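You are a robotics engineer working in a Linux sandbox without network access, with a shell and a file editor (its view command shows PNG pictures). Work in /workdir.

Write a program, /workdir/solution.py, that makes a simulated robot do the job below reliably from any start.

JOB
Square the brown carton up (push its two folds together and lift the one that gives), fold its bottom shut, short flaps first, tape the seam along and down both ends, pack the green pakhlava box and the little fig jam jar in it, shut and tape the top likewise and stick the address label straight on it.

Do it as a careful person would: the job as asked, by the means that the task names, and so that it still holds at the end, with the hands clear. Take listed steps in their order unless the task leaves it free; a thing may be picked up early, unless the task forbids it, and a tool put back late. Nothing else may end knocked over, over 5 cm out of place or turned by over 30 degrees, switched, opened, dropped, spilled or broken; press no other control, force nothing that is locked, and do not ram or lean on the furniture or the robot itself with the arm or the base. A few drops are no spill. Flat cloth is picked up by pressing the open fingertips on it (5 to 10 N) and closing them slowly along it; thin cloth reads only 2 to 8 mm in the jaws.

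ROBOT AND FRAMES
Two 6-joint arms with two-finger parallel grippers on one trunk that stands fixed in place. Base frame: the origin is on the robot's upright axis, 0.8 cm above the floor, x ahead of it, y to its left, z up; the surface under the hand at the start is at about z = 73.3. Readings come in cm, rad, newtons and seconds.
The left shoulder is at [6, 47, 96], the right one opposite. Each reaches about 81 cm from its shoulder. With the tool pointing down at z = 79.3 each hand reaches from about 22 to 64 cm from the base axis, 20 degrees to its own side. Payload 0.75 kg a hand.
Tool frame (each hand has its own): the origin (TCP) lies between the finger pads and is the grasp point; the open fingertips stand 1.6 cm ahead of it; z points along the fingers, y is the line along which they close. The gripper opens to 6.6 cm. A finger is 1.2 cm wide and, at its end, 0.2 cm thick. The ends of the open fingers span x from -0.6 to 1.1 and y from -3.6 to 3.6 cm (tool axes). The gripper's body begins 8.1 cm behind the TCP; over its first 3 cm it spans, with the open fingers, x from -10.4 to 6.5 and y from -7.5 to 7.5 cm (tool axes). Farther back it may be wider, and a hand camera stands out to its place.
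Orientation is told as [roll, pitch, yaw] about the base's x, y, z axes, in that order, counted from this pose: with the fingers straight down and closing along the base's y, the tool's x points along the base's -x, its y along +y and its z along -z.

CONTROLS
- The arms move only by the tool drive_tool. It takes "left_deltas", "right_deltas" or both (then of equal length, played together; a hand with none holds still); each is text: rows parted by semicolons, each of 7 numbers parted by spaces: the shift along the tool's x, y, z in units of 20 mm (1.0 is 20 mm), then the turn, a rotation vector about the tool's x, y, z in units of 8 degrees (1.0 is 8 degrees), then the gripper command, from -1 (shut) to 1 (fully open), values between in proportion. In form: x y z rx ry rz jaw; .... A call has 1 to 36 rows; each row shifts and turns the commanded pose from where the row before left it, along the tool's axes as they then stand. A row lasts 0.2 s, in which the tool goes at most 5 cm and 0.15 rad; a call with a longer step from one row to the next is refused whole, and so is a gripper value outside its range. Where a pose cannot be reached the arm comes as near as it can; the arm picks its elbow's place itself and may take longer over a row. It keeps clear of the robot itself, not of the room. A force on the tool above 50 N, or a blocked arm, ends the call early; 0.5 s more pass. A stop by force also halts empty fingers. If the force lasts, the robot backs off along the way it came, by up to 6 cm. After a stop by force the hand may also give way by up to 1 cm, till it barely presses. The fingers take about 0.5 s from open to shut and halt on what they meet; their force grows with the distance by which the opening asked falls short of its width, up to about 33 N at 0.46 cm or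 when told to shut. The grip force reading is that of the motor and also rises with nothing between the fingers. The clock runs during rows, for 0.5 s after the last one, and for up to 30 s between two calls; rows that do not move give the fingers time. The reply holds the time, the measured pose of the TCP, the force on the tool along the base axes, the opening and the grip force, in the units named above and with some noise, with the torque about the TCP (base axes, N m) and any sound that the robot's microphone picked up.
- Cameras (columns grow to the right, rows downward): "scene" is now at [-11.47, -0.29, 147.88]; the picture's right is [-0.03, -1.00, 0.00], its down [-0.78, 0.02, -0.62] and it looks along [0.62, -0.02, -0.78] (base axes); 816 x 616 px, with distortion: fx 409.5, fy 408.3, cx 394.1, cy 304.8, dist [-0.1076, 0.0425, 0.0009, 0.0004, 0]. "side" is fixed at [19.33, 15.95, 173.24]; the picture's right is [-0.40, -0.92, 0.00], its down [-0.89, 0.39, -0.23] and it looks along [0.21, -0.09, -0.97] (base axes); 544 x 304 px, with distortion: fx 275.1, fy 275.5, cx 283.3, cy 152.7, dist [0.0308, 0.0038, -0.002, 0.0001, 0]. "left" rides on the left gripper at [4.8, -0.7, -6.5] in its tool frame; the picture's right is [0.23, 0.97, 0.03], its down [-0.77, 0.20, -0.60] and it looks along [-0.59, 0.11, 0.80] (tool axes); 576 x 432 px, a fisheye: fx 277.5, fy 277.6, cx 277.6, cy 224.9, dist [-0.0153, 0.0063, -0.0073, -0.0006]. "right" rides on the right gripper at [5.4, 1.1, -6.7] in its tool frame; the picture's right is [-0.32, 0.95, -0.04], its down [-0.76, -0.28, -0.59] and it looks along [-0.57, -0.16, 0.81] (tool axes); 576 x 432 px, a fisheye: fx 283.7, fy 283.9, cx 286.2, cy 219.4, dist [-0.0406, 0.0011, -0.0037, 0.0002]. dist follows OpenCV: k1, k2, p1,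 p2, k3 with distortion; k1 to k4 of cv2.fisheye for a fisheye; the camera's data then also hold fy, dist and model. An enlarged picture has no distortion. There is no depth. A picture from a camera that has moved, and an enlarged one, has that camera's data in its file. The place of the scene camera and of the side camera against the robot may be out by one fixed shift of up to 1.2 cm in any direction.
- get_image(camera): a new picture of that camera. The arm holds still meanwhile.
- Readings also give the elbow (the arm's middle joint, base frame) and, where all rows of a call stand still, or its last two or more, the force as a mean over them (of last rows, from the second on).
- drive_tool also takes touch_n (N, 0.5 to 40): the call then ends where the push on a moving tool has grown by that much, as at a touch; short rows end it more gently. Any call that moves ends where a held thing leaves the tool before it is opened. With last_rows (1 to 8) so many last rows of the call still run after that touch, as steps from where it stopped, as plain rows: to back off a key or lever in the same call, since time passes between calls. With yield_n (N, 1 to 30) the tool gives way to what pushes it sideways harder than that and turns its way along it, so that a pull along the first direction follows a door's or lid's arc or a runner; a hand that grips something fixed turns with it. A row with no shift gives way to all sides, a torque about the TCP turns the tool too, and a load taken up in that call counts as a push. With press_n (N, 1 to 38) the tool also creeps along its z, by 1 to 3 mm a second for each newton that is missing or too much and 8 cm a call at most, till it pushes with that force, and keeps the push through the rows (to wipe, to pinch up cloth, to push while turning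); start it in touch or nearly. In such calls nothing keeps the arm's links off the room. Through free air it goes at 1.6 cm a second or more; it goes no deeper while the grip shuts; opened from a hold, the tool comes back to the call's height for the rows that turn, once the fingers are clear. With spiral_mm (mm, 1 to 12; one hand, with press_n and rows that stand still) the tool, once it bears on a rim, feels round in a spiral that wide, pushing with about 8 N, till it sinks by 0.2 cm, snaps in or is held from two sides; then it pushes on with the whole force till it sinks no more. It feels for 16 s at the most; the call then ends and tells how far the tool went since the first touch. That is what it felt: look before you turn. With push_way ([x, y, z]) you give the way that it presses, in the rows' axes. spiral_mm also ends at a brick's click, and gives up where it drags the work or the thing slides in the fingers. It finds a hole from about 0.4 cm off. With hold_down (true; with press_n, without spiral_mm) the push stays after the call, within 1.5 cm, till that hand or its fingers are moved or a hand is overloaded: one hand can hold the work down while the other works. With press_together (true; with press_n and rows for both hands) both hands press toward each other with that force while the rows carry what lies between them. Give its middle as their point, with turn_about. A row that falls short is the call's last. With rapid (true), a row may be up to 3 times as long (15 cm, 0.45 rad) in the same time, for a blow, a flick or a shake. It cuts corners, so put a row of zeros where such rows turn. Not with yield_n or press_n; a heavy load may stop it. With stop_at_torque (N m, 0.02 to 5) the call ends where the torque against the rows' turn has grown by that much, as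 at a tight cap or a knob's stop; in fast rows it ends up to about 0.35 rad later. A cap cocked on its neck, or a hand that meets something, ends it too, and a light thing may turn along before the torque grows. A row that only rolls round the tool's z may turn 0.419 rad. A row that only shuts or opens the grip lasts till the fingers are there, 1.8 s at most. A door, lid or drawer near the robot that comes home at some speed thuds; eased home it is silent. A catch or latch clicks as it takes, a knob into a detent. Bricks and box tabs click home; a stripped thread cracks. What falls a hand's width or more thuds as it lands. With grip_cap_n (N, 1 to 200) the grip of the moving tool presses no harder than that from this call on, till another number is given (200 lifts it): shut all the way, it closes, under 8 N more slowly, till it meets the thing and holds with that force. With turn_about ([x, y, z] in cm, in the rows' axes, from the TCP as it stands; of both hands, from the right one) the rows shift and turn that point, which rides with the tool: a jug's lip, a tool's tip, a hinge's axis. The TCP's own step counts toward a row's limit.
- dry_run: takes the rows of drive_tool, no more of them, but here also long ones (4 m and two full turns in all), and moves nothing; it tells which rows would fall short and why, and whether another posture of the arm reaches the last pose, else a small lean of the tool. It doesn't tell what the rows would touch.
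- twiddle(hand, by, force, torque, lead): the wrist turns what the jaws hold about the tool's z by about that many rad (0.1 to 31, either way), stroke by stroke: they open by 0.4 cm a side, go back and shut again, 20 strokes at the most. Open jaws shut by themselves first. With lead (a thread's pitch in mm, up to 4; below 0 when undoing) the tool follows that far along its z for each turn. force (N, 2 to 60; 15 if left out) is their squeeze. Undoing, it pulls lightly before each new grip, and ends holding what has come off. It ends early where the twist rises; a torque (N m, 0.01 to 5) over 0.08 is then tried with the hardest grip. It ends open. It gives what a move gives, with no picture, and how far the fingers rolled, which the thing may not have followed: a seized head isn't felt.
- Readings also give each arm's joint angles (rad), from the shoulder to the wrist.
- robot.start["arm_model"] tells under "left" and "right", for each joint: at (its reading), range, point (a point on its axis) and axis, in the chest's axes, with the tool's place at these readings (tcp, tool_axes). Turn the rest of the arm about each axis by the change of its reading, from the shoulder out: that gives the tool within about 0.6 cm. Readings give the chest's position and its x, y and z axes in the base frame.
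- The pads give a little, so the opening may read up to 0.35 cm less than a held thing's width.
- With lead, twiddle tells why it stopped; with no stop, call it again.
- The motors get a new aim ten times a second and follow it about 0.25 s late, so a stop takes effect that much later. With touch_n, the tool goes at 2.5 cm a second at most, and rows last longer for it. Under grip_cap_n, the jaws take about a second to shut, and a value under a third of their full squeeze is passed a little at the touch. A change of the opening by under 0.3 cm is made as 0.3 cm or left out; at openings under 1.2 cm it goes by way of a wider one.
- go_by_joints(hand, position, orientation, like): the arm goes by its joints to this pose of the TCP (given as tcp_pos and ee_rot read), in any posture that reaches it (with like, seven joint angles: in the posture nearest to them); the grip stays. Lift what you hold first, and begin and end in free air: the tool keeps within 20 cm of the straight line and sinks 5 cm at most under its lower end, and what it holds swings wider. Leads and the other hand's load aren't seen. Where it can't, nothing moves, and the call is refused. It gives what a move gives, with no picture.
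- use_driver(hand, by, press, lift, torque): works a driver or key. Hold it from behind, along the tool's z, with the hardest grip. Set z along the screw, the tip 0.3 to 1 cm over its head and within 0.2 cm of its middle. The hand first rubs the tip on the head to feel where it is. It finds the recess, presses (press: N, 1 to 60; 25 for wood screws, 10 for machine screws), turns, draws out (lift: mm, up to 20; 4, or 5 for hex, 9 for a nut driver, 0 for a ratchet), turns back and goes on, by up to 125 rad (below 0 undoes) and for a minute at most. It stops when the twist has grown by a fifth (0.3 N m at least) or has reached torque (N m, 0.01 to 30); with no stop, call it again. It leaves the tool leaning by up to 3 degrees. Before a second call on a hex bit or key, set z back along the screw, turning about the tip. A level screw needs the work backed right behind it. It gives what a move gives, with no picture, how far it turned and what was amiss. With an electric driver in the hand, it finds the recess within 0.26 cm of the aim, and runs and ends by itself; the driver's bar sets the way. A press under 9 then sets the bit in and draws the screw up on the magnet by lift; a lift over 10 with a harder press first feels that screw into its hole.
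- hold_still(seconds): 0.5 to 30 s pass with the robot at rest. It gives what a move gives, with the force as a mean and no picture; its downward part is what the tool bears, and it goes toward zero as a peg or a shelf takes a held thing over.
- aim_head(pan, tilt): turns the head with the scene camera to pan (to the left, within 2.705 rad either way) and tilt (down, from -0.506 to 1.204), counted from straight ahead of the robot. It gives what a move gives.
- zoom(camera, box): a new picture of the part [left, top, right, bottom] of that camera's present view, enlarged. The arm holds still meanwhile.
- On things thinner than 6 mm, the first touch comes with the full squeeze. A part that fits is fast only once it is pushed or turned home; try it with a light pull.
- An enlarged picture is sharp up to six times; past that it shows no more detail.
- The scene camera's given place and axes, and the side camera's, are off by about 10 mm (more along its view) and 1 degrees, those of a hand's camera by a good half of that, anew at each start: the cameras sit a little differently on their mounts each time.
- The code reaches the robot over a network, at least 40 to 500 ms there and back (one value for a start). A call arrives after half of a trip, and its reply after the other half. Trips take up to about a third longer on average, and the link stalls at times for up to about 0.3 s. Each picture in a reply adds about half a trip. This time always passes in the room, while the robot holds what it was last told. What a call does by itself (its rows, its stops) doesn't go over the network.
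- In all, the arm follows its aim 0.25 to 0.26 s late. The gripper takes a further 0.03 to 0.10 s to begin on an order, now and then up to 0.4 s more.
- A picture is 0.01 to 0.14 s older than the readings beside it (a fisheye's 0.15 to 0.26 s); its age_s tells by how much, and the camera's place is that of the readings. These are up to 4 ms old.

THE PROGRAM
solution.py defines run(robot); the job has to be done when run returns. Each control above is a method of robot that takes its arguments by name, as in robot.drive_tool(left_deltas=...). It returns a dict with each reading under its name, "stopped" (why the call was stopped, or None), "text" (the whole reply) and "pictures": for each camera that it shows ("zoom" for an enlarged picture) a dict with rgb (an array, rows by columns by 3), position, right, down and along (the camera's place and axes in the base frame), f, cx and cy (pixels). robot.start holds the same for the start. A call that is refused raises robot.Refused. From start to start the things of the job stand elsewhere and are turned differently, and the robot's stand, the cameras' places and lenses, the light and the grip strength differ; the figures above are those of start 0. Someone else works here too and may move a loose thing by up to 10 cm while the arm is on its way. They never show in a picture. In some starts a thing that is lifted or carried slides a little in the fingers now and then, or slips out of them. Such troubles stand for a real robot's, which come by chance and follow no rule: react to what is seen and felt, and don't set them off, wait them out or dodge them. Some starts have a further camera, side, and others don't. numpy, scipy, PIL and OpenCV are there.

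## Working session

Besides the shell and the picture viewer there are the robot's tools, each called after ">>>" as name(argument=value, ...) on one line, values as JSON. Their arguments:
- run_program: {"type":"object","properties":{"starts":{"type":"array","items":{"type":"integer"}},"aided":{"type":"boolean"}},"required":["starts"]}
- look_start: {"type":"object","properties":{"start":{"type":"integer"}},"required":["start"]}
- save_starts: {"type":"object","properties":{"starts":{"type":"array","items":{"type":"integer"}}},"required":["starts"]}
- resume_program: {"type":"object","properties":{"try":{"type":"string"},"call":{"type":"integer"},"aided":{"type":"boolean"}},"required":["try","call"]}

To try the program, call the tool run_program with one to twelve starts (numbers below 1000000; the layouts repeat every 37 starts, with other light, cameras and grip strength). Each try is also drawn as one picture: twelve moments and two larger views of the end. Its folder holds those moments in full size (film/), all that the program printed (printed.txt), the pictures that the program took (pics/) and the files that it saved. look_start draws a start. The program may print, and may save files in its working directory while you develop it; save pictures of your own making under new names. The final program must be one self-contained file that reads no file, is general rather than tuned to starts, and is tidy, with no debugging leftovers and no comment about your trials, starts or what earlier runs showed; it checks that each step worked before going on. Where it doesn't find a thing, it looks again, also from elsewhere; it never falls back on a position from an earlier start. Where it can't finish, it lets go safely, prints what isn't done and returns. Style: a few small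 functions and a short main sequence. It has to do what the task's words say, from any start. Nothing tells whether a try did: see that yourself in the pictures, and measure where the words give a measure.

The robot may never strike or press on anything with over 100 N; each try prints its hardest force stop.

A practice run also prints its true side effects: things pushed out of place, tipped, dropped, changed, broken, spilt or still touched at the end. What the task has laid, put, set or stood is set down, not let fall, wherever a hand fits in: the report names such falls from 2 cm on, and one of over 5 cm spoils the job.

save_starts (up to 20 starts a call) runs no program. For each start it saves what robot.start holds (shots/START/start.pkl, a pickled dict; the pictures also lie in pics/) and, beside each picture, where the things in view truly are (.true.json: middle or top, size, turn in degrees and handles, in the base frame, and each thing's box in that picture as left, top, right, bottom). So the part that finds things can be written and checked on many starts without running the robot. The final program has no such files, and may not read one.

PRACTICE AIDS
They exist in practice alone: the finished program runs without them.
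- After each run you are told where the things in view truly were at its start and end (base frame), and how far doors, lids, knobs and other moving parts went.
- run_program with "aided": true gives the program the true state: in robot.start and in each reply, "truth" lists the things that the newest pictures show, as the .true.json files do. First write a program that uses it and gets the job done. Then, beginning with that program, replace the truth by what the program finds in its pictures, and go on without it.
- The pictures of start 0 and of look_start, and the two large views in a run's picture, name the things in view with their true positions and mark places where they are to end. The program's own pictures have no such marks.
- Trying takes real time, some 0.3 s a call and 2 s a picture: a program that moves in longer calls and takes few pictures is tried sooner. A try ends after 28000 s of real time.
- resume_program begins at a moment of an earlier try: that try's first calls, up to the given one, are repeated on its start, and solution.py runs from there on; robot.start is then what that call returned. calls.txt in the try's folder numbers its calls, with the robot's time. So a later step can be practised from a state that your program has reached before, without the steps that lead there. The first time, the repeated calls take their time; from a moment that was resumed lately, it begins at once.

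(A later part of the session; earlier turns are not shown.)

View /workdir/ends137.png

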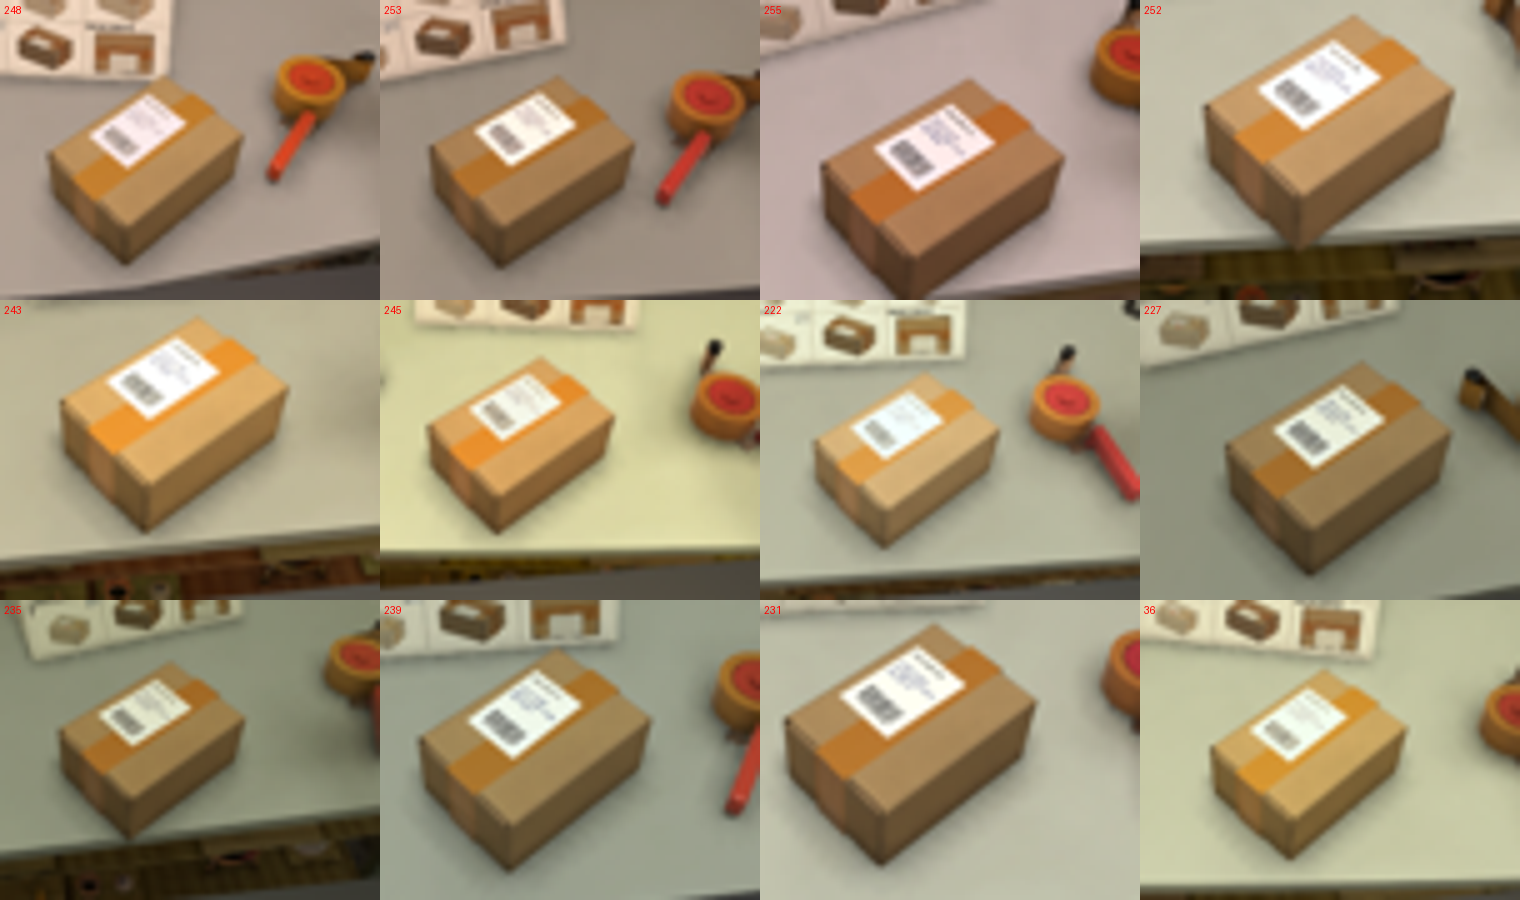

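>>> run_program(starts=[1001,1002,1005,1007,1010,1014,1018,1023,1028,1033])

```text
start 1001: the program ran to its end; ended at 1127 s after 418 calls; force stops 0; side effects: none; picture: runs/138_start1001/film.png
truly, at the start (base frame, cm): brown carton middle [42.3, -3.1, 74.9], turned -74.0 degrees; green pakhlava box middle [35.8, 37.5, 76.3], turned -2.0 degrees; brown carton inside top [38.0, -4.4, 82.6], turned -74.0 degrees; little fig jam jar middle [34.1, 23.0, 77.2], turned -85.0 degrees; address label middle [51.8, 31.6, 82.3], turned -87.0 degrees; brown carton left bottom flap middle [33.1, -2.1, 75.6], turned to 0.0 degrees (shut 90.0, open 0.0); brown carton front bottom flap middle [33.7, -5.6, 74.9], turned to 0.0 degrees (shut 90.0, open 0.0); brown carton left wall middle [41.3, 0.3, 75.6], turned to 2.0 degrees (shut 90.0, open 0.0); brown carton left top flap middle [49.4, 2.7, 75.6], turned to 0.0 degrees (shut 90.0, open 0.0); label feeder middle [54.4, 31.7, 78.5], turned -87.0 degrees; brown carton front top flap middle [50.8, -0.6, 74.9], turned to 0.0 degrees (shut 90.0, open 0.0); brown carton back bottom flap middle [38.0, -20.0, 75.8], turned to 0.0 degrees (shut 90.0, open 0.0); brown carton back wall middle [46.5, -17.5, 75.8], turned to 178.0 degrees (shut 90.0, open 0.0); brown carton back top flap middle [55.0, -15.0, 75.8], turned to 0.0 degrees (shut 90.0, open 0.0); red tape gun middle [50.8, -37.1, 77.6], turned -1.0 degrees; carton leaflet middle [77.7, 0.0, 88.0], turned -87.0 degrees
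truly, at the end (base frame, cm): brown carton middle [44.5, -2.6, 80.0], turned -52.0 degrees; green pakhlava box middle [36.5, -4.6, 77.0], turned -52.0 degrees; brown carton inside top [38.4, -7.3, 75.5], turned -52.0 degrees; little fig jam jar middle [42.8, -12.5, 77.9], turned -96.0 degrees; address label middle [41.0, -6.2, 85.3], turned -140.0 degrees; label feeder middle [54.4, 31.7, 78.5], turned -87.0 degrees; red tape gun middle [51.0, -37.2, 77.6], turned 0.0 degrees; brown carton right top flap middle [43.0, -13.1, 84.7], turned to 90.0 degrees (shut 90.0, open 0.0); brown carton right wall middle [45.3, -16.1, 80.0], turned to 89.9 degrees (shut 90.0, open 0.0); brown carton back top flap middle [35.4, -9.7, 85.0], turned to 90.2 degrees (shut 90.0, open 0.0); brown carton back wall middle [32.4, -12.1, 80.0], turned to 90.1 degrees (shut 90.0, open 0.0); brown carton left top flap middle [33.9, -1.6, 84.7], turned to 90.0 degrees (shut 90.0, open 0.0); brown carton front top flap middle [41.5, -5.0, 85.0], turned to 90.3 degrees (shut 90.0, open 0.0); brown carton left wall middle [31.5, 1.4, 80.0], turned to 89.9 degrees (shut 90.0, open 0.0); brown carton back bottom flap middle [35.4, -9.7, 74.9], turned to 90.0 degrees (shut 90.0, open 0.0)
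truly, parts that move: brown carton left bottom flap turns from 90 (shut) to 0 (open) degrees: 0 at the start, 0 to 107.7 on the way, 89.7 at the end; brown carton front bottom flap turns from 90 (shut) to 0 (open) degrees: 0 at the start, -6.4 to 90.3 on the way, 90 at the end; brown carton left wall turns from 90 (shut) to 0 (open) degrees: 2 at the start, 2 to 135 on the way, 89.9 at the end; brown carton left top flap turns from 90 (shut) to 0 (open) degrees: 0 at the start, 0 to 115.9 on the way, 90 at the end; brown carton front top flap turns from 90 (shut) to 0 (open) degrees: 0 at the start, -40.8 to 90.3 on the way, 90.3 at the end; brown carton back bottom flap turns from 90 (shut) to 0 (open) degrees: 0 at the start, -2.9 to 90.3 on the way, 90 at the end; brown carton back wall turns from 90 (shut) to 0 (open) degrees: 178 at the start, 45 to 178 on the way, 90.1 at the end; brown carton back top flap turns from 90 (shut) to 0 (open) degrees: 0 at the start, -35.2 to 90.3 on the way, 90.2 at the end
The carton is packed, taped at both ends and labelled.

start 1002: the program ran to its end; ended at 1049 s after 402 calls; force stops 0; side effects: none; picture: runs/138_start1002/film.png
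truly, at the start (base frame, cm): brown carton middle [39.1, -11.7, 74.3], turned -72.0 degrees; green pakhlava box middle [34.1, 31.5, 75.9], turned -30.0 degrees; brown carton inside top [34.8, -13.1, 82.0], turned -72.0 degrees; little fig jam jar middle [32.5, 20.8, 76.7], turned -97.0 degrees; address label middle [51.8, 21.5, 81.7], turned -56.0 degrees; label feeder middle [54.0, 22.9, 77.9], turned -56.0 degrees; brown carton left bottom flap middle [29.9, -10.9, 75.0], turned to 0.0 degrees (shut 90.0, open 0.0); brown carton left wall middle [38.0, -8.4, 75.0], turned to 2.0 degrees (shut 90.0, open 0.0); brown carton front bottom flap middle [30.6, -14.4, 74.3], turned to 0.0 degrees (shut 90.0, open 0.0); brown carton left top flap middle [46.1, -5.8, 75.0], turned to 0.0 degrees (shut 90.0, open 0.0); brown carton front top flap middle [47.5, -9.0, 74.3], turned to 0.0 degrees (shut 90.0, open 0.0); brown carton back bottom flap middle [35.2, -28.7, 75.2], turned to 0.0 degrees (shut 90.0, open 0.0); brown carton back wall middle [43.6, -26.0, 75.2], turned to 178.0 degrees (shut 90.0, open 0.0); brown carton back top flap middle [52.1, -23.3, 75.2], turned to 0.0 degrees (shut 90.0, open 0.0)
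truly, at the end (base frame, cm): brown carton middle [48.9, -7.7, 79.4], turned -56.0 degrees; green pakhlava box middle [41.0, -9.3, 76.6], turned -56.0 degrees; brown carton inside top [42.6, -12.0, 74.9], turned -56.0 degrees; little fig jam jar middle [46.7, -17.8, 77.4], turned -108.0 degrees; address label middle [44.7, -11.6, 84.6], turned -147.0 degrees; brown carton right top flap middle [46.7, -18.1, 84.1], turned to 90.0 degrees (shut 90.0, open 0.0); brown carton back top flap middle [39.4, -14.2, 84.4], turned to 90.2 degrees (shut 90.0, open 0.0); brown carton right wall middle [48.8, -21.3, 79.4], turned to 89.9 degrees (shut 90.0, open 0.0); label feeder middle [54.0, 22.9, 77.9], turned -56.0 degrees; red tape gun middle [52.2, -48.5, 77.1], turned 37.0 degrees; brown carton back wall middle [36.2, -16.4, 79.4], turned to 90.1 degrees (shut 90.0, open 0.0); brown carton front top flap middle [45.7, -9.9, 84.4], turned to 90.3 degrees (shut 90.0, open 0.0); brown carton left top flap middle [38.4, -6.0, 84.1], turned to 90.0 degrees (shut 90.0, open 0.0); brown carton back bottom flap middle [39.4, -14.2, 74.3], turned to 90.0 degrees (shut 90.0, open 0.0); brown carton front bottom flap middle [45.7, -9.9, 74.3], turned to 90.0 degrees (shut 90.0, open 0.0); brown carton left wall middle [36.3, -2.8, 79.4], turned to 89.9 degrees (shut 90.0, open 0.0)
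truly, parts that move: brown carton left bottom flap turns from 90 (shut) to 0 (open) degrees: 0 at the start, 0 to 113.3 on the way, 89.7 at the end; brown carton left wall turns from 90 (shut) to 0 (open) degrees: 2 at the start, 2 to 135 on the way, 89.9 at the end; brown carton front bottom flap turns from 90 (shut) to 0 (open) degrees: 0 at the start, 0 to 90.3 on the way, 90 at the end; brown carton left top flap turns from 90 (shut) to 0 (open) degrees: 0 at the start, 0 to 114.8 on the way, 90 at the end; brown carton front top flap turns from 90 (shut) to 0 (open) degrees: 0 at the start, -41.5 to 90.3 on the way, 90.3 at the end; brown carton back bottom flap turns from 90 (shut) to 0 (open) degrees: 0 at the start, -0.6 to 90.3 on the way, 90 at the end; brown carton back wall turns from 90 (shut) to 0 (open) degrees: 178 at the start, 45 to 178 on the way, 90.1 at the end; brown carton back top flap turns from 90 (shut) to 0 (open) degrees: 0 at the start, -33.4 to 90.3 on the way, 90.2 at the end
The carton is packed, taped at both ends and labelled.

start 1005: the program ran to its end; ended at 771 s after 340 calls; force stops 0; side effects: none; picture: runs/138_start1005/film.png
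truly, at the start (base frame, cm): brown carton middle [49.3, -5.6, 73.4], turned -79.0 degrees; green pakhlava box middle [35.5, 30.1, 74.9], turned 38.0 degrees; brown carton inside top [44.9, -6.4, 81.1], turned -79.0 degrees; little fig jam jar middle [38.2, 18.6, 75.6], turned -108.0 degrees; address label middle [54.5, 25.2, 80.8], turned -97.0 degrees; brown carton left bottom flap middle [40.3, -3.8, 74.1], turned to 0.0 degrees (shut 90.0, open 0.0); brown carton front bottom flap middle [40.6, -7.3, 73.4], turned to 0.0 degrees (shut 90.0, open 0.0); brown carton back bottom flap middle [43.5, -22.0, 74.3], turned to 0.0 degrees (shut 90.0, open 0.0); brown carton left wall middle [48.7, -2.1, 74.1], turned to 2.0 degrees (shut 90.0, open 0.0); brown carton back wall middle [52.2, -20.3, 74.3], turned to 178.0 degrees (shut 90.0, open 0.0); brown carton left top flap middle [57.0, -0.5, 74.1], turned to 0.0 degrees (shut 90.0, open 0.0); brown carton front top flap middle [58.0, -3.9, 73.4], turned to 0.0 degrees (shut 90.0, open 0.0); label feeder middle [57.1, 24.9, 77.0], turned -97.0 degrees; brown carton back top flap middle [60.9, -18.6, 74.3], turned to 0.0 degrees (shut 90.0, open 0.0)
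truly, at the end (base frame, cm): brown carton middle [43.8, 0.8, 78.5], turned -63.0 degrees; green pakhlava box middle [35.5, 30.1, 76.1], turned 37.0 degrees; brown carton inside top [36.9, -2.6, 74.0], turned -63.0 degrees; little fig jam jar middle [38.2, 18.6, 75.6], turned -108.0 degrees; address label middle [54.5, 25.2, 80.8], turned -97.0 degrees; brown carton left top flap middle [31.8, 7.4, 87.0], turned to 0.0 degrees (shut 90.0, open 0.0); brown carton right top flap middle [41.9, -12.6, 87.0], turned to 0.0 degrees (shut 90.0, open 0.0); label feeder middle [57.1, 24.9, 77.0], turned -97.0 degrees; brown carton front top flap middle [44.9, 1.4, 87.2], turned to -19.6 degrees (shut 90.0, open 0.0); brown carton left wall middle [31.8, 7.4, 78.5], turned to 90.2 degrees (shut 90.0, open 0.0); brown carton right wall middle [41.9, -12.6, 78.5], turned to 90.2 degrees (shut 90.0, open 0.0); red tape gun middle [60.2, -51.4, 76.1], turned 19.0 degrees; brown carton back top flap middle [29.0, -6.5, 87.2], turned to -16.9 degrees (shut 90.0, open 0.0); brown carton left bottom flap middle [33.5, 4.0, 73.8], turned to 89.9 degrees (shut 90.0, open 0.0); brown carton right bottom flap middle [40.2, -9.1, 73.8], turned to 89.9 degrees (shut 90.0, open 0.0); brown carton back wall middle [30.0, -6.0, 78.5], turned to 89.8 degrees (shut 90.0, open 0.0)
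truly, parts that move: brown carton left bottom flap turns from 90 (shut) to 0 (open) degrees: 0 at the start, 0 to 117.5 on the way, 89.9 at the end; brown carton front bottom flap turns from 90 (shut) to 0 (open) degrees: 0 at the start, -1.2 to 90.3 on the way, 90.2 at the end; brown carton back bottom flap turns from 90 (shut) to 0 (open) degrees: 0 at the start, -0.6 to 90.3 on the way, 90.2 at the end; brown carton left wall turns from 90 (shut) to 0 (open) degrees: 2 at the start, 2 to 135 on the way, 90.2 at the end; brown carton back wall turns from 90 (shut) to 0 (open) degrees: 178 at the start, 45 to 178 on the way, 89.8 at the end; brown carton left top flap turns from 90 (shut) to 0 (open) degrees: 0 at the start, 0 to 0 on the way, 0 at the end; brown carton front top flap turns from 90 (shut) to 0 (open) degrees: 0 at the start, -39.3 to 2.2 on the way, -19.6 at the end; brown carton back top flap turns from 90 (shut) to 0 (open) degrees: 0 at the start, -34.8 to 2.9 on the way, -16.9 at the end
Stopped: the fingers missed the green pakhlava box. Not done: pack the green pakhlava box; pack the little fig jam jar; slide it back; fold the top's short flaps; crease the top's far flap; crease the top's near flap; press the top shut; tape the top; take the label; lay it on the carton; press it down.

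start 1007: the program ran to its end; ended at 1167 s after 432 calls; force stops 0; side effects: none; picture: runs/138_start1007/film.png
truly, at the start (base frame, cm): brown carton middle [39.8, -3.8, 74.9], turned -88.0 degrees; green pakhlava box middle [36.9, 37.9, 76.3], turned 15.0 degrees; brown carton inside top [35.3, -4.0, 82.6], turned -88.0 degrees; little fig jam jar middle [32.2, 27.2, 77.4], turned -66.0 degrees; address label middle [50.0, 28.7, 82.3], turned -108.0 degrees; brown carton left bottom flap middle [31.1, -0.6, 75.6], turned to 0.0 degrees (shut 90.0, open 0.0); brown carton left wall middle [39.6, -0.3, 75.6], turned to 2.0 degrees (shut 90.0, open 0.0); brown carton front bottom flap middle [30.9, -4.1, 74.9], turned to 0.0 degrees (shut 90.0, open 0.0); brown carton left top flap middle [48.1, 0.0, 75.6], turned to 0.0 degrees (shut 90.0, open 0.0); brown carton front top flap middle [48.6, -3.5, 74.9], turned to 0.0 degrees (shut 90.0, open 0.0); brown carton back bottom flap middle [31.4, -19.1, 75.8], turned to 0.0 degrees (shut 90.0, open 0.0); brown carton back wall middle [40.3, -18.8, 75.8], turned to 178.0 degrees (shut 90.0, open 0.0); brown carton back top flap middle [49.2, -18.4, 75.8], turned to 0.0 degrees (shut 90.0, open 0.0); label feeder middle [52.5, 27.9, 78.5], turned -108.0 degrees; red tape gun middle [43.3, -40.4, 77.6], turned 52.0 degrees; carton leaflet middle [74.1, -2.1, 88.0], turned -82.0 degrees
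truly, at the end (base frame, cm): brown carton middle [46.1, -3.9, 80.0], turned -52.0 degrees; green pakhlava box middle [38.1, -5.7, 77.0], turned -52.0 degrees; brown carton inside top [40.1, -8.5, 75.5], turned -52.0 degrees; little fig jam jar middle [44.2, -13.9, 78.1], turned 12.0 degrees; address label middle [42.6, -7.5, 85.3], turned -141.0 degrees; red tape gun middle [43.7, -40.0, 77.6], turned 53.0 degrees; label feeder middle [52.5, 27.9, 78.5], turned -108.0 degrees; brown carton right top flap middle [44.6, -14.4, 84.7], turned to 90.0 degrees (shut 90.0, open 0.0); brown carton right wall middle [46.9, -17.4, 80.0], turned to 89.8 degrees (shut 90.0, open 0.0); brown carton back top flap middle [37.0, -10.9, 85.0], turned to 90.2 degrees (shut 90.0, open 0.0); brown carton back wall middle [34.0, -13.3, 80.0], turned to 90.2 degrees (shut 90.0, open 0.0); brown carton front top flap middle [43.1, -6.2, 85.0], turned to 90.3 degrees (shut 90.0, open 0.0); brown carton left top flap middle [35.6, -2.7, 84.7], turned to 90.0 degrees (shut 90.0, open 0.0); brown carton left wall middle [33.2, 0.3, 80.0], turned to 89.8 degrees (shut 90.0, open 0.0); brown carton back bottom flap middle [37.0, -10.9, 74.9], turned to 90.0 degrees (shut 90.0, open 0.0)
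truly, parts that move: brown carton left bottom flap turns from 90 (shut) to 0 (open) degrees: 0 at the start, 0 to 115.5 on the way, 89.7 at the end; brown carton left wall turns from 90 (shut) to 0 (open) degrees: 2 at the start, 2 to 135 on the way, 89.8 at the end; brown carton front bottom flap turns from 90 (shut) to 0 (open) degrees: 0 at the start, -0.2 to 90.3 on the way, 90 at the end; brown carton left top flap turns from 90 (shut) to 0 (open) degrees: 0 at the start, 0 to 115.3 on the way, 90 at the end; brown carton front top flap turns from 90 (shut) to 0 (open) degrees: 0 at the start, -39.6 to 90.3 on the way, 90.3 at the end; brown carton back bottom flap turns from 90 (shut) to 0 (open) degrees: 0 at the start, -1 to 90.3 on the way, 90 at the end; brown carton back wall turns from 90 (shut) to 0 (open) degrees: 178 at the start, 45 to 178 on the way, 90.2 at the end; brown carton back top flap turns from 90 (shut) to 0 (open) degrees: 0 at the start, -34.8 to 90.3 on the way, 90.2 at the end
The carton is packed, taped at both ends and labelled.

start 1010: the program ran to its end; ended at 1197 s after 417 calls; force stops 0; side effects: none; picture: runs/138_start1010/film.png
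truly, at the start (base frame, cm): brown carton middle [46.3, -9.0, 73.3], turned -101.0 degrees; green pakhlava box middle [44.0, 29.9, 74.7], turned -10.0 degrees; brown carton inside top [41.9, -8.1, 81.0], turned -101.0 degrees; little fig jam jar middle [44.6, 20.8, 75.6], turned -114.0 degrees; address label middle [59.9, 21.0, 80.6], turned -87.0 degrees; brown carton left bottom flap middle [38.7, -3.9, 73.9], turned to 0.0 degrees (shut 90.0, open 0.0); brown carton front bottom flap middle [37.6, -7.2, 73.3], turned to 0.0 degrees (shut 90.0, open 0.0); brown carton left wall middle [47.0, -5.5, 73.9], turned to 2.0 degrees (shut 90.0, open 0.0); brown carton back bottom flap middle [34.6, -21.9, 74.2], turned to 0.0 degrees (shut 90.0, open 0.0); brown carton back wall middle [43.3, -23.7, 74.2], turned to 178.0 degrees (shut 90.0, open 0.0); brown carton left top flap middle [55.3, -7.2, 73.9], turned to 0.0 degrees (shut 90.0, open 0.0); brown carton front top flap middle [55.0, -10.7, 73.3], turned to 0.0 degrees (shut 90.0, open 0.0); brown carton back top flap middle [52.0, -25.4, 74.2], turned to 0.0 degrees (shut 90.0, open 0.0); label feeder middle [62.5, 21.1, 76.9], turned -87.0 degrees
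truly, at the end (base frame, cm): brown carton middle [49.7, -7.0, 78.4], turned -54.0 degrees; green pakhlava box middle [41.5, -8.6, 75.4], turned -54.0 degrees; brown carton inside top [43.4, -11.5, 73.9], turned -54.0 degrees; little fig jam jar middle [47.3, -17.1, 76.4], turned -125.0 degrees; address label middle [45.6, -10.7, 83.6], turned -145.0 degrees; brown carton right top flap middle [47.7, -17.5, 83.0], turned to 90.0 degrees (shut 90.0, open 0.0); brown carton back top flap middle [40.3, -13.8, 83.4], turned to 90.2 degrees (shut 90.0, open 0.0); red tape gun middle [50.9, -43.8, 76.0], turned -39.0 degrees; brown carton right wall middle [49.9, -20.6, 78.4], turned to 89.6 degrees (shut 90.0, open 0.0); brown carton back wall middle [37.2, -16.0, 78.4], turned to 90.4 degrees (shut 90.0, open 0.0); brown carton front top flap middle [46.6, -9.2, 83.4], turned to 90.3 degrees (shut 90.0, open 0.0); label feeder middle [62.5, 21.1, 76.9], turned -87.0 degrees; brown carton left top flap middle [39.2, -5.5, 83.0], turned to 90.0 degrees (shut 90.0, open 0.0); brown carton back bottom flap middle [40.3, -13.8, 73.3], turned to 90.0 degrees (shut 90.0, open 0.0); brown carton left wall middle [36.9, -2.4, 78.4], turned to 89.6 degrees (shut 90.0, open 0.0); brown carton front bottom flap middle [46.6, -9.2, 73.3], turned to 90.0 degrees (shut 90.0, open 0.0)
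truly, parts that move: brown carton left bottom flap turns from 90 (shut) to 0 (open) degrees: 0 at the start, 0 to 116 on the way, 89.7 at the end; brown carton front bottom flap turns from 90 (shut) to 0 (open) degrees: 0 at the start, 0 to 90.3 on the way, 90 at the end; brown carton left wall turns from 90 (shut) to 0 (open) degrees: 2 at the start, 2 to 135 on the way, 89.6 at the end; brown carton back bottom flap turns from 90 (shut) to 0 (open) degrees: 0 at the start, -0.6 to 90.3 on the way, 90 at the end; brown carton back wall turns from 90 (shut) to 0 (open) degrees: 178 at the start, 45 to 178 on the way, 90.4 at the end; brown carton left top flap turns from 90 (shut) to 0 (open) degrees: 0 at the start, 0 to 118.5 on the way, 90 at the end; brown carton front top flap turns from 90 (shut) to 0 (open) degrees: 0 at the start, -33.9 to 90.3 on the way, 90.3 at the end; brown carton back top flap turns from 90 (shut) to 0 (open) degrees: 0 at the start, -41.5 to 90.3 on the way, 90.2 at the end
The carton is packed, taped at both ends and labelled.

start 1014: the program ran to its end; ended at 1241 s after 433 calls; force stops 0; side effects: none; picture: runs/138_start1014/film.png
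truly, at the start (base frame, cm): brown carton middle [44.9, -9.4, 73.5], turned -78.0 degrees; green pakhlava box middle [34.9, 31.1, 75.1], turned 1.0 degrees; brown carton inside top [40.5, -10.4, 81.2], turned -78.0 degrees; little fig jam jar middle [40.9, 22.6, 75.8], turned -119.0 degrees; address label middle [51.7, 26.5, 80.9], turned -94.0 degrees; brown carton left bottom flap middle [35.8, -7.8, 74.2], turned to 0.0 degrees (shut 90.0, open 0.0); brown carton front bottom flap middle [36.2, -11.3, 73.5], turned to 0.0 degrees (shut 90.0, open 0.0); brown carton left wall middle [44.1, -6.0, 74.2], turned to 2.0 degrees (shut 90.0, open 0.0); brown carton back bottom flap middle [39.4, -26.0, 74.5], turned to 0.0 degrees (shut 90.0, open 0.0); label feeder middle [54.3, 26.3, 77.1], turned -94.0 degrees; brown carton left top flap middle [52.4, -4.2, 74.2], turned to 0.0 degrees (shut 90.0, open 0.0); brown carton back wall middle [48.1, -24.1, 74.5], turned to 178.0 degrees (shut 90.0, open 0.0); brown carton front top flap middle [53.5, -7.5, 73.5], turned to 0.0 degrees (shut 90.0, open 0.0); brown carton back top flap middle [56.7, -22.2, 74.5], turned to 0.0 degrees (shut 90.0, open 0.0)
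truly, at the end (base frame, cm): brown carton middle [49.1, -8.3, 78.6], turned -57.0 degrees; green pakhlava box middle [41.2, -10.1, 75.8], turned -56.0 degrees; brown carton inside top [42.7, -12.6, 74.2], turned -57.0 degrees; little fig jam jar middle [47.1, -18.6, 76.5], turned -146.0 degrees; address label middle [45.0, -11.7, 83.9], turned -146.0 degrees; brown carton right top flap middle [46.8, -18.7, 83.3], turned to 90.0 degrees (shut 90.0, open 0.0); brown carton back top flap middle [39.4, -14.6, 83.7], turned to 90.2 degrees (shut 90.0, open 0.0); label feeder middle [54.2, 26.3, 77.1], turned -94.0 degrees; brown carton right wall middle [48.8, -21.9, 78.6], turned to 90.2 degrees (shut 90.0, open 0.0); red tape gun middle [53.0, -44.1, 76.3], turned 49.0 degrees; brown carton back wall middle [36.3, -16.7, 78.6], turned to 89.8 degrees (shut 90.0, open 0.0); brown carton front top flap middle [45.9, -10.4, 83.7], turned to 90.3 degrees (shut 90.0, open 0.0); brown carton left top flap middle [38.6, -6.4, 83.3], turned to 90.0 degrees (shut 90.0, open 0.0); brown carton back bottom flap middle [39.4, -14.6, 73.5], turned to 90.0 degrees (shut 90.0, open 0.0); brown carton front bottom flap middle [45.9, -10.4, 73.5], turned to 90.0 degrees (shut 90.0, open 0.0); brown carton left wall middle [36.5, -3.2, 78.6], turned to 90.2 degrees (shut 90.0, open 0.0)
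truly, parts that move: brown carton left bottom flap turns from 90 (shut) to 0 (open) degrees: 0 at the start, 0 to 114.2 on the way, 89.7 at the end; brown carton front bottom flap turns from 90 (shut) to 0 (open) degrees: 0 at the start, -3.7 to 90.3 on the way, 90 at the end; brown carton left wall turns from 90 (shut) to 0 (open) degrees: 2 at the start, 2 to 135 on the way, 90.2 at the end; brown carton back bottom flap turns from 90 (shut) to 0 (open) degrees: 0 at the start, -2 to 90.3 on the way, 90 at the end; brown carton left top flap turns from 90 (shut) to 0 (open) degrees: 0 at the start, 0 to 116.9 on the way, 90 at the end; brown carton back wall turns from 90 (shut) to 0 (open) degrees: 178 at the start, 45 to 178 on the way, 89.8 at the end; brown carton front top flap turns from 90 (shut) to 0 (open) degrees: 0 at the start, -34.9 to 90.3 on the way, 90.3 at the end; brown carton back top flap turns from 90 (shut) to 0 (open) degrees: 0 at the start, -33.8 to 90.3 on the way, 90.2 at the end
The carton is packed, taped at both ends and labelled.

start 1018: the program ran to its end; ended at 1059 s after 402 calls; force stops 0; side effects: none; picture: runs/138_start1018/film.png
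truly, at the start (base frame, cm): brown carton middle [35.8, -1.9, 73.4], turned -77.0 degrees; green pakhlava box middle [32.8, 35.6, 74.9], turned -9.0 degrees; brown carton inside top [31.4, -2.9, 81.1], turned -77.0 degrees; little fig jam jar middle [37.6, 24.9, 75.8], turned -67.0 degrees; address label middle [49.4, 33.5, 80.7], turned -84.0 degrees; brown carton left wall middle [35.0, 1.5, 74.1], turned to 2.0 degrees (shut 90.0, open 0.0); brown carton left bottom flap middle [26.7, -0.4, 74.1], turned to 0.0 degrees (shut 90.0, open 0.0); brown carton left top flap middle [43.3, 3.5, 74.1], turned to 0.0 degrees (shut 90.0, open 0.0); brown carton front bottom flap middle [27.1, -3.9, 73.4], turned to 0.0 degrees (shut 90.0, open 0.0); brown carton front top flap middle [44.4, 0.1, 73.4], turned to 0.0 degrees (shut 90.0, open 0.0); brown carton back wall middle [39.2, -16.5, 74.3], turned to 178.0 degrees (shut 90.0, open 0.0); brown carton back bottom flap middle [30.5, -18.5, 74.3], turned to 0.0 degrees (shut 90.0, open 0.0); brown carton back top flap middle [47.8, -14.5, 74.3], turned to 0.0 degrees (shut 90.0, open 0.0); label feeder middle [51.9, 33.7, 77.0], turned -84.0 degrees; red tape gun middle [45.0, -36.4, 76.1], turned -4.0 degrees; carton leaflet middle [77.7, -0.5, 86.5], turned -87.0 degrees
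truly, at the end (base frame, cm): brown carton middle [49.1, -9.7, 78.5], turned -58.0 degrees; green pakhlava box middle [40.8, -10.6, 75.6], turned -58.0 degrees; brown carton inside top [42.6, -13.8, 74.0], turned -58.0 degrees; little fig jam jar middle [46.3, -19.7, 76.5], turned -157.0 degrees; address label middle [44.4, -12.7, 83.7], turned -149.0 degrees; brown carton right top flap middle [46.5, -20.0, 83.1], turned to 90.0 degrees (shut 90.0, open 0.0); red tape gun middle [45.2, -36.0, 76.1], turned -2.0 degrees; label feeder middle [51.9, 33.7, 77.0], turned -84.0 degrees; brown carton back top flap middle [39.3, -15.9, 83.5], turned to 90.2 degrees (shut 90.0, open 0.0); brown carton right wall middle [48.5, -23.3, 78.5], turned to 89.9 degrees (shut 90.0, open 0.0); brown carton back wall middle [36.1, -17.9, 78.5], turned to 90.1 degrees (shut 90.0, open 0.0); brown carton front top flap middle [45.9, -11.7, 83.5], turned to 90.3 degrees (shut 90.0, open 0.0); brown carton left top flap middle [38.7, -7.6, 83.1], turned to 90.0 degrees (shut 90.0, open 0.0); brown carton back bottom flap middle [39.3, -15.9, 73.4], turned to 90.0 degrees (shut 90.0, open 0.0); brown carton front bottom flap middle [45.9, -11.7, 73.4], turned to 90.0 degrees (shut 90.0, open 0.0); brown carton left wall middle [36.6, -4.3, 78.5], turned to 89.9 degrees (shut 90.0, open 0.0)
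truly, parts that move: brown carton left wall turns from 90 (shut) to 0 (open) degrees: 2 at the start, 2 to 135 on the way, 89.9 at the end; brown carton left bottom flap turns from 90 (shut) to 0 (open) degrees: 0 at the start, 0 to 117.4 on the way, 89.7 at the end; brown carton left top flap turns from 90 (shut) to 0 (open) degrees: 0 at the start, 0 to 117.7 on the way, 90 at the end; brown carton front bottom flap turns from 90 (shut) to 0 (open) degrees: 0 at the start, -6 to 90.3 on the way, 90 at the end; brown carton front top flap turns from 90 (shut) to 0 (open) degrees: 0 at the start, -39.4 to 90.3 on the way, 90.3 at the end; brown carton back wall turns from 90 (shut) to 0 (open) degrees: 178 at the start, 45 to 178 on the way, 90.1 at the end; brown carton back bottom flap turns from 90 (shut) to 0 (open) degrees: 0 at the start, -0.6 to 90.3 on the way, 90 at the end; brown carton back top flap turns from 90 (shut) to 0 (open) degrees: 0 at the start, -31.9 to 90.3 on the way, 90.2 at the end
The carton is packed, taped at both ends and labelled.

start 1023: the program ran to its end; ended at 1052 s after 408 calls; force stops 0; side effects: none; picture: runs/138_start1023/film.png
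truly, at the start (base frame, cm): brown carton middle [38.6, -3.4, 74.5], turned -85.0 degrees; green pakhlava box middle [34.1, 32.8, 76.0], turned -3.0 degrees; brown carton inside top [34.2, -3.8, 82.2], turned -85.0 degrees; little fig jam jar middle [34.9, 19.3, 76.7], turned -89.0 degrees; address label middle [47.2, 26.4, 81.8], turned -88.0 degrees; brown carton left wall middle [38.3, 0.1, 75.1], turned to 2.0 degrees (shut 90.0, open 0.0); brown carton left bottom flap middle [29.9, -0.7, 75.1], turned to 0.0 degrees (shut 90.0, open 0.0); brown carton front bottom flap middle [29.8, -4.2, 74.5], turned to 0.0 degrees (shut 90.0, open 0.0); brown carton left top flap middle [46.8, 0.8, 75.1], turned to 0.0 degrees (shut 90.0, open 0.0); brown carton front top flap middle [47.5, -2.7, 74.5], turned to 0.0 degrees (shut 90.0, open 0.0); brown carton back wall middle [39.9, -18.4, 75.4], turned to 178.0 degrees (shut 90.0, open 0.0); brown carton back bottom flap middle [31.1, -19.1, 75.4], turned to 0.0 degrees (shut 90.0, open 0.0); brown carton back top flap middle [48.8, -17.6, 75.4], turned to 0.0 degrees (shut 90.0, open 0.0); label feeder middle [49.8, 26.5, 78.1], turned -88.0 degrees; carton leaflet middle [75.5, -9.7, 87.6], turned -104.0 degrees
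truly, at the end (base frame, cm): brown carton middle [48.3, -8.3, 79.6], turned -55.0 degrees; green pakhlava box middle [40.2, -9.7, 76.7], turned -55.0 degrees; brown carton inside top [42.0, -12.7, 75.1], turned -55.0 degrees; little fig jam jar middle [46.3, -18.7, 77.4], turned -117.0 degrees; address label middle [44.3, -11.7, 84.8], turned -143.0 degrees; brown carton right top flap middle [46.1, -18.7, 84.2], turned to 90.0 degrees (shut 90.0, open 0.0); label feeder middle [49.8, 26.5, 78.1], turned -88.0 degrees; red tape gun middle [49.3, -44.8, 77.2], turned -19.0 degrees; brown carton back top flap middle [38.8, -14.9, 84.6], turned to 90.2 degrees (shut 90.0, open 0.0); brown carton right wall middle [48.3, -21.9, 79.6], turned to 90.0 degrees (shut 90.0, open 0.0); brown carton back wall middle [35.6, -17.0, 79.6], turned to 90.0 degrees (shut 90.0, open 0.0); brown carton front top flap middle [45.1, -10.5, 84.6], turned to 90.3 degrees (shut 90.0, open 0.0); brown carton left top flap middle [37.8, -6.6, 84.2], turned to 90.0 degrees (shut 90.0, open 0.0); brown carton back bottom flap middle [38.8, -14.9, 74.5], turned to 90.0 degrees (shut 90.0, open 0.0); brown carton front bottom flap middle [45.1, -10.5, 74.5], turned to 90.0 degrees (shut 90.0, open 0.0); brown carton left wall middle [35.6, -3.5, 79.6], turned to 90.0 degrees (shut 90.0, open 0.0)
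truly, parts that move: brown carton left wall turns from 90 (shut) to 0 (open) degrees: 2 at the start, 2 to 135 on the way, 90 at the end; brown carton left bottom flap turns from 90 (shut) to 0 (open) degrees: 0 at the start, 0 to 112.5 on the way, 89.7 at the end; brown carton front bottom flap turns from 90 (shut) to 0 (open) degrees: 0 at the start, -0.9 to 90.3 on the way, 90 at the end; brown carton left top flap turns from 90 (shut) to 0 (open) degrees: 0 at the start, 0 to 115.3 on the way, 90 at the end; brown carton front top flap turns from 90 (shut) to 0 (open) degrees: 0 at the start, -38.4 to 90.3 on the way, 90.3 at the end; brown carton back wall turns from 90 (shut) to 0 (open) degrees: 178 at the start, 45 to 178 on the way, 90 at the end; brown carton back bottom flap turns from 90 (shut) to 0 (open) degrees: 0 at the start, -0.7 to 90.3 on the way, 90 at the end; brown carton back top flap turns from 90 (shut) to 0 (open) degrees: 0 at the start, -34.9 to 90.3 on the way, 90.2 at the end
The carton is packed, taped at both ends and labelled.

start 1028: the program ran to its end; ended at 1106 s after 400 calls; force stops 0; side effects: none; picture: runs/138_start1028/film.png
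truly, at the start (base frame, cm): brown carton middle [38.5, -11.2, 74.2], turned -113.0 degrees; green pakhlava box middle [37.8, 23.6, 75.7], turned 5.0 degrees; brown carton inside top [34.4, -9.5, 81.9], turned -113.0 degrees; little fig jam jar middle [39.6, 13.3, 76.7], turned -142.0 degrees; address label middle [51.0, 17.9, 81.6], turned -101.0 degrees; brown carton back wall middle [32.7, -25.0, 75.1], turned to 178.0 degrees (shut 90.0, open 0.0); brown carton back top flap middle [40.9, -28.5, 75.1], turned to 0.0 degrees (shut 90.0, open 0.0); brown carton left wall middle [39.9, -8.0, 74.9], turned to 2.0 degrees (shut 90.0, open 0.0); label feeder middle [53.6, 17.4, 77.8], turned -101.0 degrees; brown carton front top flap middle [46.7, -14.7, 74.2], turned to 0.0 degrees (shut 90.0, open 0.0); brown carton left top flap middle [47.7, -11.3, 74.9], turned to 0.0 degrees (shut 90.0, open 0.0); brown carton back bottom flap middle [24.5, -21.6, 75.1], turned to 0.0 degrees (shut 90.0, open 0.0); brown carton front bottom flap middle [30.3, -7.8, 74.2], turned to 0.0 degrees (shut 90.0, open 0.0); brown carton left bottom flap middle [32.0, -4.7, 74.9], turned to 0.0 degrees (shut 90.0, open 0.0); red tape gun middle [39.5, -49.8, 76.9], turned 19.0 degrees; carton leaflet middle [74.8, -17.4, 87.3], turned -86.0 degrees
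truly, at the end (base frame, cm): brown carton middle [46.1, -8.6, 79.3], turned -53.0 degrees; green pakhlava box middle [38.1, -10.6, 76.4], turned -54.0 degrees; brown carton inside top [39.9, -13.2, 74.8], turned -53.0 degrees; little fig jam jar middle [44.2, -18.6, 77.4], turned -77.0 degrees; address label middle [41.9, -12.5, 84.5], turned -143.0 degrees; brown carton right top flap middle [44.3, -19.1, 84.0], turned to 90.0 degrees (shut 90.0, open 0.0); red tape gun middle [39.9, -49.8, 76.9], turned 19.0 degrees; brown carton back top flap middle [36.8, -15.6, 84.3], turned to 90.2 degrees (shut 90.0, open 0.0); brown carton right wall middle [46.6, -22.2, 79.3], turned to 89.9 degrees (shut 90.0, open 0.0); label feeder middle [53.6, 17.4, 77.8], turned -101.0 degrees; brown carton back wall middle [33.8, -17.9, 79.3], turned to 90.1 degrees (shut 90.0, open 0.0); brown carton front top flap middle [43.0, -10.9, 84.3], turned to 90.3 degrees (shut 90.0, open 0.0); brown carton left top flap middle [35.5, -7.3, 84.0], turned to 90.0 degrees (shut 90.0, open 0.0); brown carton back bottom flap middle [36.8, -15.6, 74.2], turned to 90.0 degrees (shut 90.0, open 0.0); brown carton front bottom flap middle [43.0, -10.9, 74.2], turned to 90.0 degrees (shut 90.0, open 0.0); brown carton left wall middle [33.2, -4.3, 79.3], turned to 89.9 degrees (shut 90.0, open 0.0)
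truly, parts that move: brown carton back wall turns from 90 (shut) to 0 (open) degrees: 178 at the start, 45 to 178 on the way, 90.1 at the end; brown carton back top flap turns from 90 (shut) to 0 (open) degrees: 0 at the start, -32.4 to 90.3 on the way, 90.2 at the end; brown carton left wall turns from 90 (shut) to 0 (open) degrees: 2 at the start, 2 to 135 on the way, 89.9 at the end; brown carton front top flap turns from 90 (shut) to 0 (open) degrees: 0 at the start, -43.3 to 90.3 on the way, 90.3 at the end; brown carton left top flap turns from 90 (shut) to 0 (open) degrees: 0 at the start, 0 to 118.3 on the way, 90 at the end; brown carton back bottom flap turns from 90 (shut) to 0 (open) degrees: 0 at the start, -0.7 to 90.3 on the way, 90 at the end; brown carton front bottom flap turns from 90 (shut) to 0 (open) degrees: 0 at the start, -0.8 to 90.3 on the way, 90 at the end; brown carton left bottom flap turns from 90 (shut) to 0 (open) degrees: 0 at the start, -1.1 to 114.6 on the way, 89.7 at the end
The carton is packed, taped at both ends and labelled.

start 1033: the program ran to its end; ended at 1093 s after 402 calls; force stops 0; side effects: none; picture: runs/138_start1033/film.png
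truly, at the start (base frame, cm): brown carton middle [35.5, -7.9, 74.4], turned -97.0 degrees; green pakhlava box middle [35.0, 26.2, 75.8], turned 33.0 degrees; brown carton inside top [31.0, -7.4, 82.1], turned -97.0 degrees; little fig jam jar middle [33.4, 16.2, 76.9], turned -70.0 degrees; address label middle [51.9, 18.0, 81.8], turned -90.0 degrees; brown carton left wall middle [35.9, -4.4, 75.1], turned to 2.0 degrees (shut 90.0, open 0.0); brown carton left bottom flap middle [27.4, -3.5, 75.1], turned to 0.0 degrees (shut 90.0, open 0.0); brown carton front bottom flap middle [26.6, -6.9, 74.4], turned to 0.0 degrees (shut 90.0, open 0.0); brown carton left top flap middle [44.3, -5.4, 75.1], turned to 0.0 degrees (shut 90.0, open 0.0); label feeder middle [54.5, 18.0, 78.0], turned -90.0 degrees; brown carton front top flap middle [44.3, -8.9, 74.4], turned to 0.0 degrees (shut 90.0, open 0.0); brown carton back wall middle [33.8, -22.8, 75.3], turned to 178.0 degrees (shut 90.0, open 0.0); brown carton back bottom flap middle [24.9, -21.8, 75.3], turned to 0.0 degrees (shut 90.0, open 0.0); brown carton back top flap middle [42.6, -23.8, 75.3], turned to 0.0 degrees (shut 90.0, open 0.0)
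truly, at the end (base frame, cm): brown carton middle [45.7, -7.5, 79.5], turned -52.0 degrees; green pakhlava box middle [37.7, -9.6, 76.5], turned -53.0 degrees; brown carton inside top [39.6, -12.2, 75.0], turned -52.0 degrees; little fig jam jar middle [44.0, -17.7, 77.6], turned -77.0 degrees; address label middle [41.9, -11.2, 84.8], turned -141.0 degrees; brown carton right top flap middle [44.1, -18.0, 84.2], turned to 90.0 degrees (shut 90.0, open 0.0); red tape gun middle [41.0, -50.9, 77.1], turned 79.0 degrees; brown carton back top flap middle [36.5, -14.6, 84.5], turned to 90.2 degrees (shut 90.0, open 0.0); brown carton right wall middle [46.4, -21.1, 79.5], turned to 90.3 degrees (shut 90.0, open 0.0); label feeder middle [54.5, 18.0, 78.0], turned -90.0 degrees; brown carton back wall middle [33.5, -16.9, 79.5], turned to 89.7 degrees (shut 90.0, open 0.0); brown carton front top flap middle [42.7, -9.9, 84.5], turned to 90.3 degrees (shut 90.0, open 0.0); brown carton left top flap middle [35.1, -6.4, 84.2], turned to 90.0 degrees (shut 90.0, open 0.0); brown carton back bottom flap middle [36.5, -14.6, 74.4], turned to 90.0 degrees (shut 90.0, open 0.0); brown carton front bottom flap middle [42.7, -9.9, 74.4], turned to 90.0 degrees (shut 90.0, open 0.0); brown carton left wall middle [32.7, -3.4, 79.5], turned to 90.3 degrees (shut 90.0, open 0.0)
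truly, parts that move: brown carton left wall turns from 90 (shut) to 0 (open) degrees: 2 at the start, 2 to 135 on the way, 90.3 at the end; brown carton left bottom flap turns from 90 (shut) to 0 (open) degrees: 0 at the start, 0 to 113 on the way, 89.7 at the end; brown carton front bottom flap turns from 90 (shut) to 0 (open) degrees: 0 at the start, -0.7 to 90.3 on the way, 90 at the end; brown carton left top flap turns from 90 (shut) to 0 (open) degrees: 0 at the start, 0 to 117.7 on the way, 90 at the end; brown carton front top flap turns from 90 (shut) to 0 (open) degrees: 0 at the start, -38.5 to 90.3 on the way, 90.3 at the end; brown carton back wall turns from 90 (shut) to 0 (open) degrees: 178 at the start, 45 to 178 on the way, 89.7 at the end; brown carton back bottom flap turns from 90 (shut) to 0 (open) degrees: 0 at the start, 0 to 90.3 on the way, 90 at the end; brown carton back top flap turns from 90 (shut) to 0 (open) degrees: 0 at the start, -35 to 90.3 on the way, 90.2 at the end
The carton is packed, taped at both ends and labelled.
```

```bash
cd /workdir && ls runs | tail -30 && ls runs/138_start1005 runs/138_start1005/pics | head -150 && cmp solution.py final_137.py && wc solution.py
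```

```text
133_start68
133_start69
133_start70
133_start71
133_start72
134_start71
135_start71
136_start71
137_start222
137_start227
137_start231
137_start235
137_start239
137_start243
137_start245
137_start248
137_start252
137_start253
137_start255
137_start36
138_start1001
138_start1002
138_start1005
138_start1007
138_start1010
138_start1014
138_start1018
138_start1023
138_start1028
138_start1033
runs/138_start1005:
calls.txt
film
film.png
pics
printed.txt
solution.py

runs/138_start1005/pics:
000_left.json
000_left.png
000_right.json
000_right.png
000_scene.json
000_scene.png
000_side.json
000_side.png
002_scene.json
002_scene.png
010_zoom.json
010_zoom.png
011_zoom.json
011_zoom.png
015_zoom.json
015_zoom.png
016_zoom.json
016_zoom.png
020_zoom.json
020_zoom.png
021_zoom.json
021_zoom.png
023_zoom.json
023_zoom.png
024_zoom.json
024_zoom.png
028_zoom.json
028_zoom.png
029_zoom.json
029_zoom.png
032_zoom.json
032_zoom.png
033_zoom.json
033_zoom.png
035_zoom.json
035_zoom.png
036_zoom.json
036_zoom.png
038_zoom.json
038_zoom.png
039_zoom.json
039_zoom.png
042_zoom.json
042_zoom.png
043_zoom.json
043_zoom.png
044_zoom.json
044_zoom.png
046_zoom.json
046_zoom.png
047_zoom.json
047_zoom.png
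048_zoom.json
048_zoom.png
050_zoom.json
050_zoom.png
052_zoom.json
052_zoom.png
053_zoom.json
053_zoom.png
054_zoom.json
054_zoom.png
074_zoom.json
074_zoom.png
075_zoom.json
075_zoom.png
076_zoom.json
076_zoom.png
078_zoom.json
078_zoom.png
079_zoom.json
079_zoom.png
080_zoom.json
080_zoom.png
084_zoom.json
084_zoom.png
095_zoom.json
095_zoom.png
096_zoom.json
096_zoom.png
097_zoom.json
097_zoom.png
101_zoom.json
101_zoom.png
132_zoom.json
132_zoom.png
133_zoom.json
133_zoom.png
136_zoom.json
136_zoom.png
143_zoom.json
143_zoom.png
144_zoom.json
144_zoom.png
145_zoom.json
145_zoom.png
147_zoom.json
147_zoom.png
149_zoom.json
149_zoom.png
162_zoom.json
162_zoom.png
163_zoom.json
163_zoom.png
164_zoom.json
164_zoom.png
166_zoom.json
166_zoom.png
178_zoom.json
178_zoom.png
179_zoom.json
179_zoom.png
180_zoom.json
180_zoom.png
182_zoom.json
182_zoom.png
191_zoom.json
191_zoom.png
192_zoom.json
192_zoom.png
194_zoom.json
194_zoom.png
196_zoom.json
196_zoom.png
207_zoom.json
207_zoom.png
208_zoom.json
208_zoom.png
211_zoom.json
211_zoom.png
216_zoom.json
216_zoom.png
219_zoom.json
219_zoom.png
220_zoom.json
220_zoom.png
223_zoom.json
223_zoom.png
232_zoom.json
232_zoom.png
234_zoom.json
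 1783 11221 88186 solution.py
```

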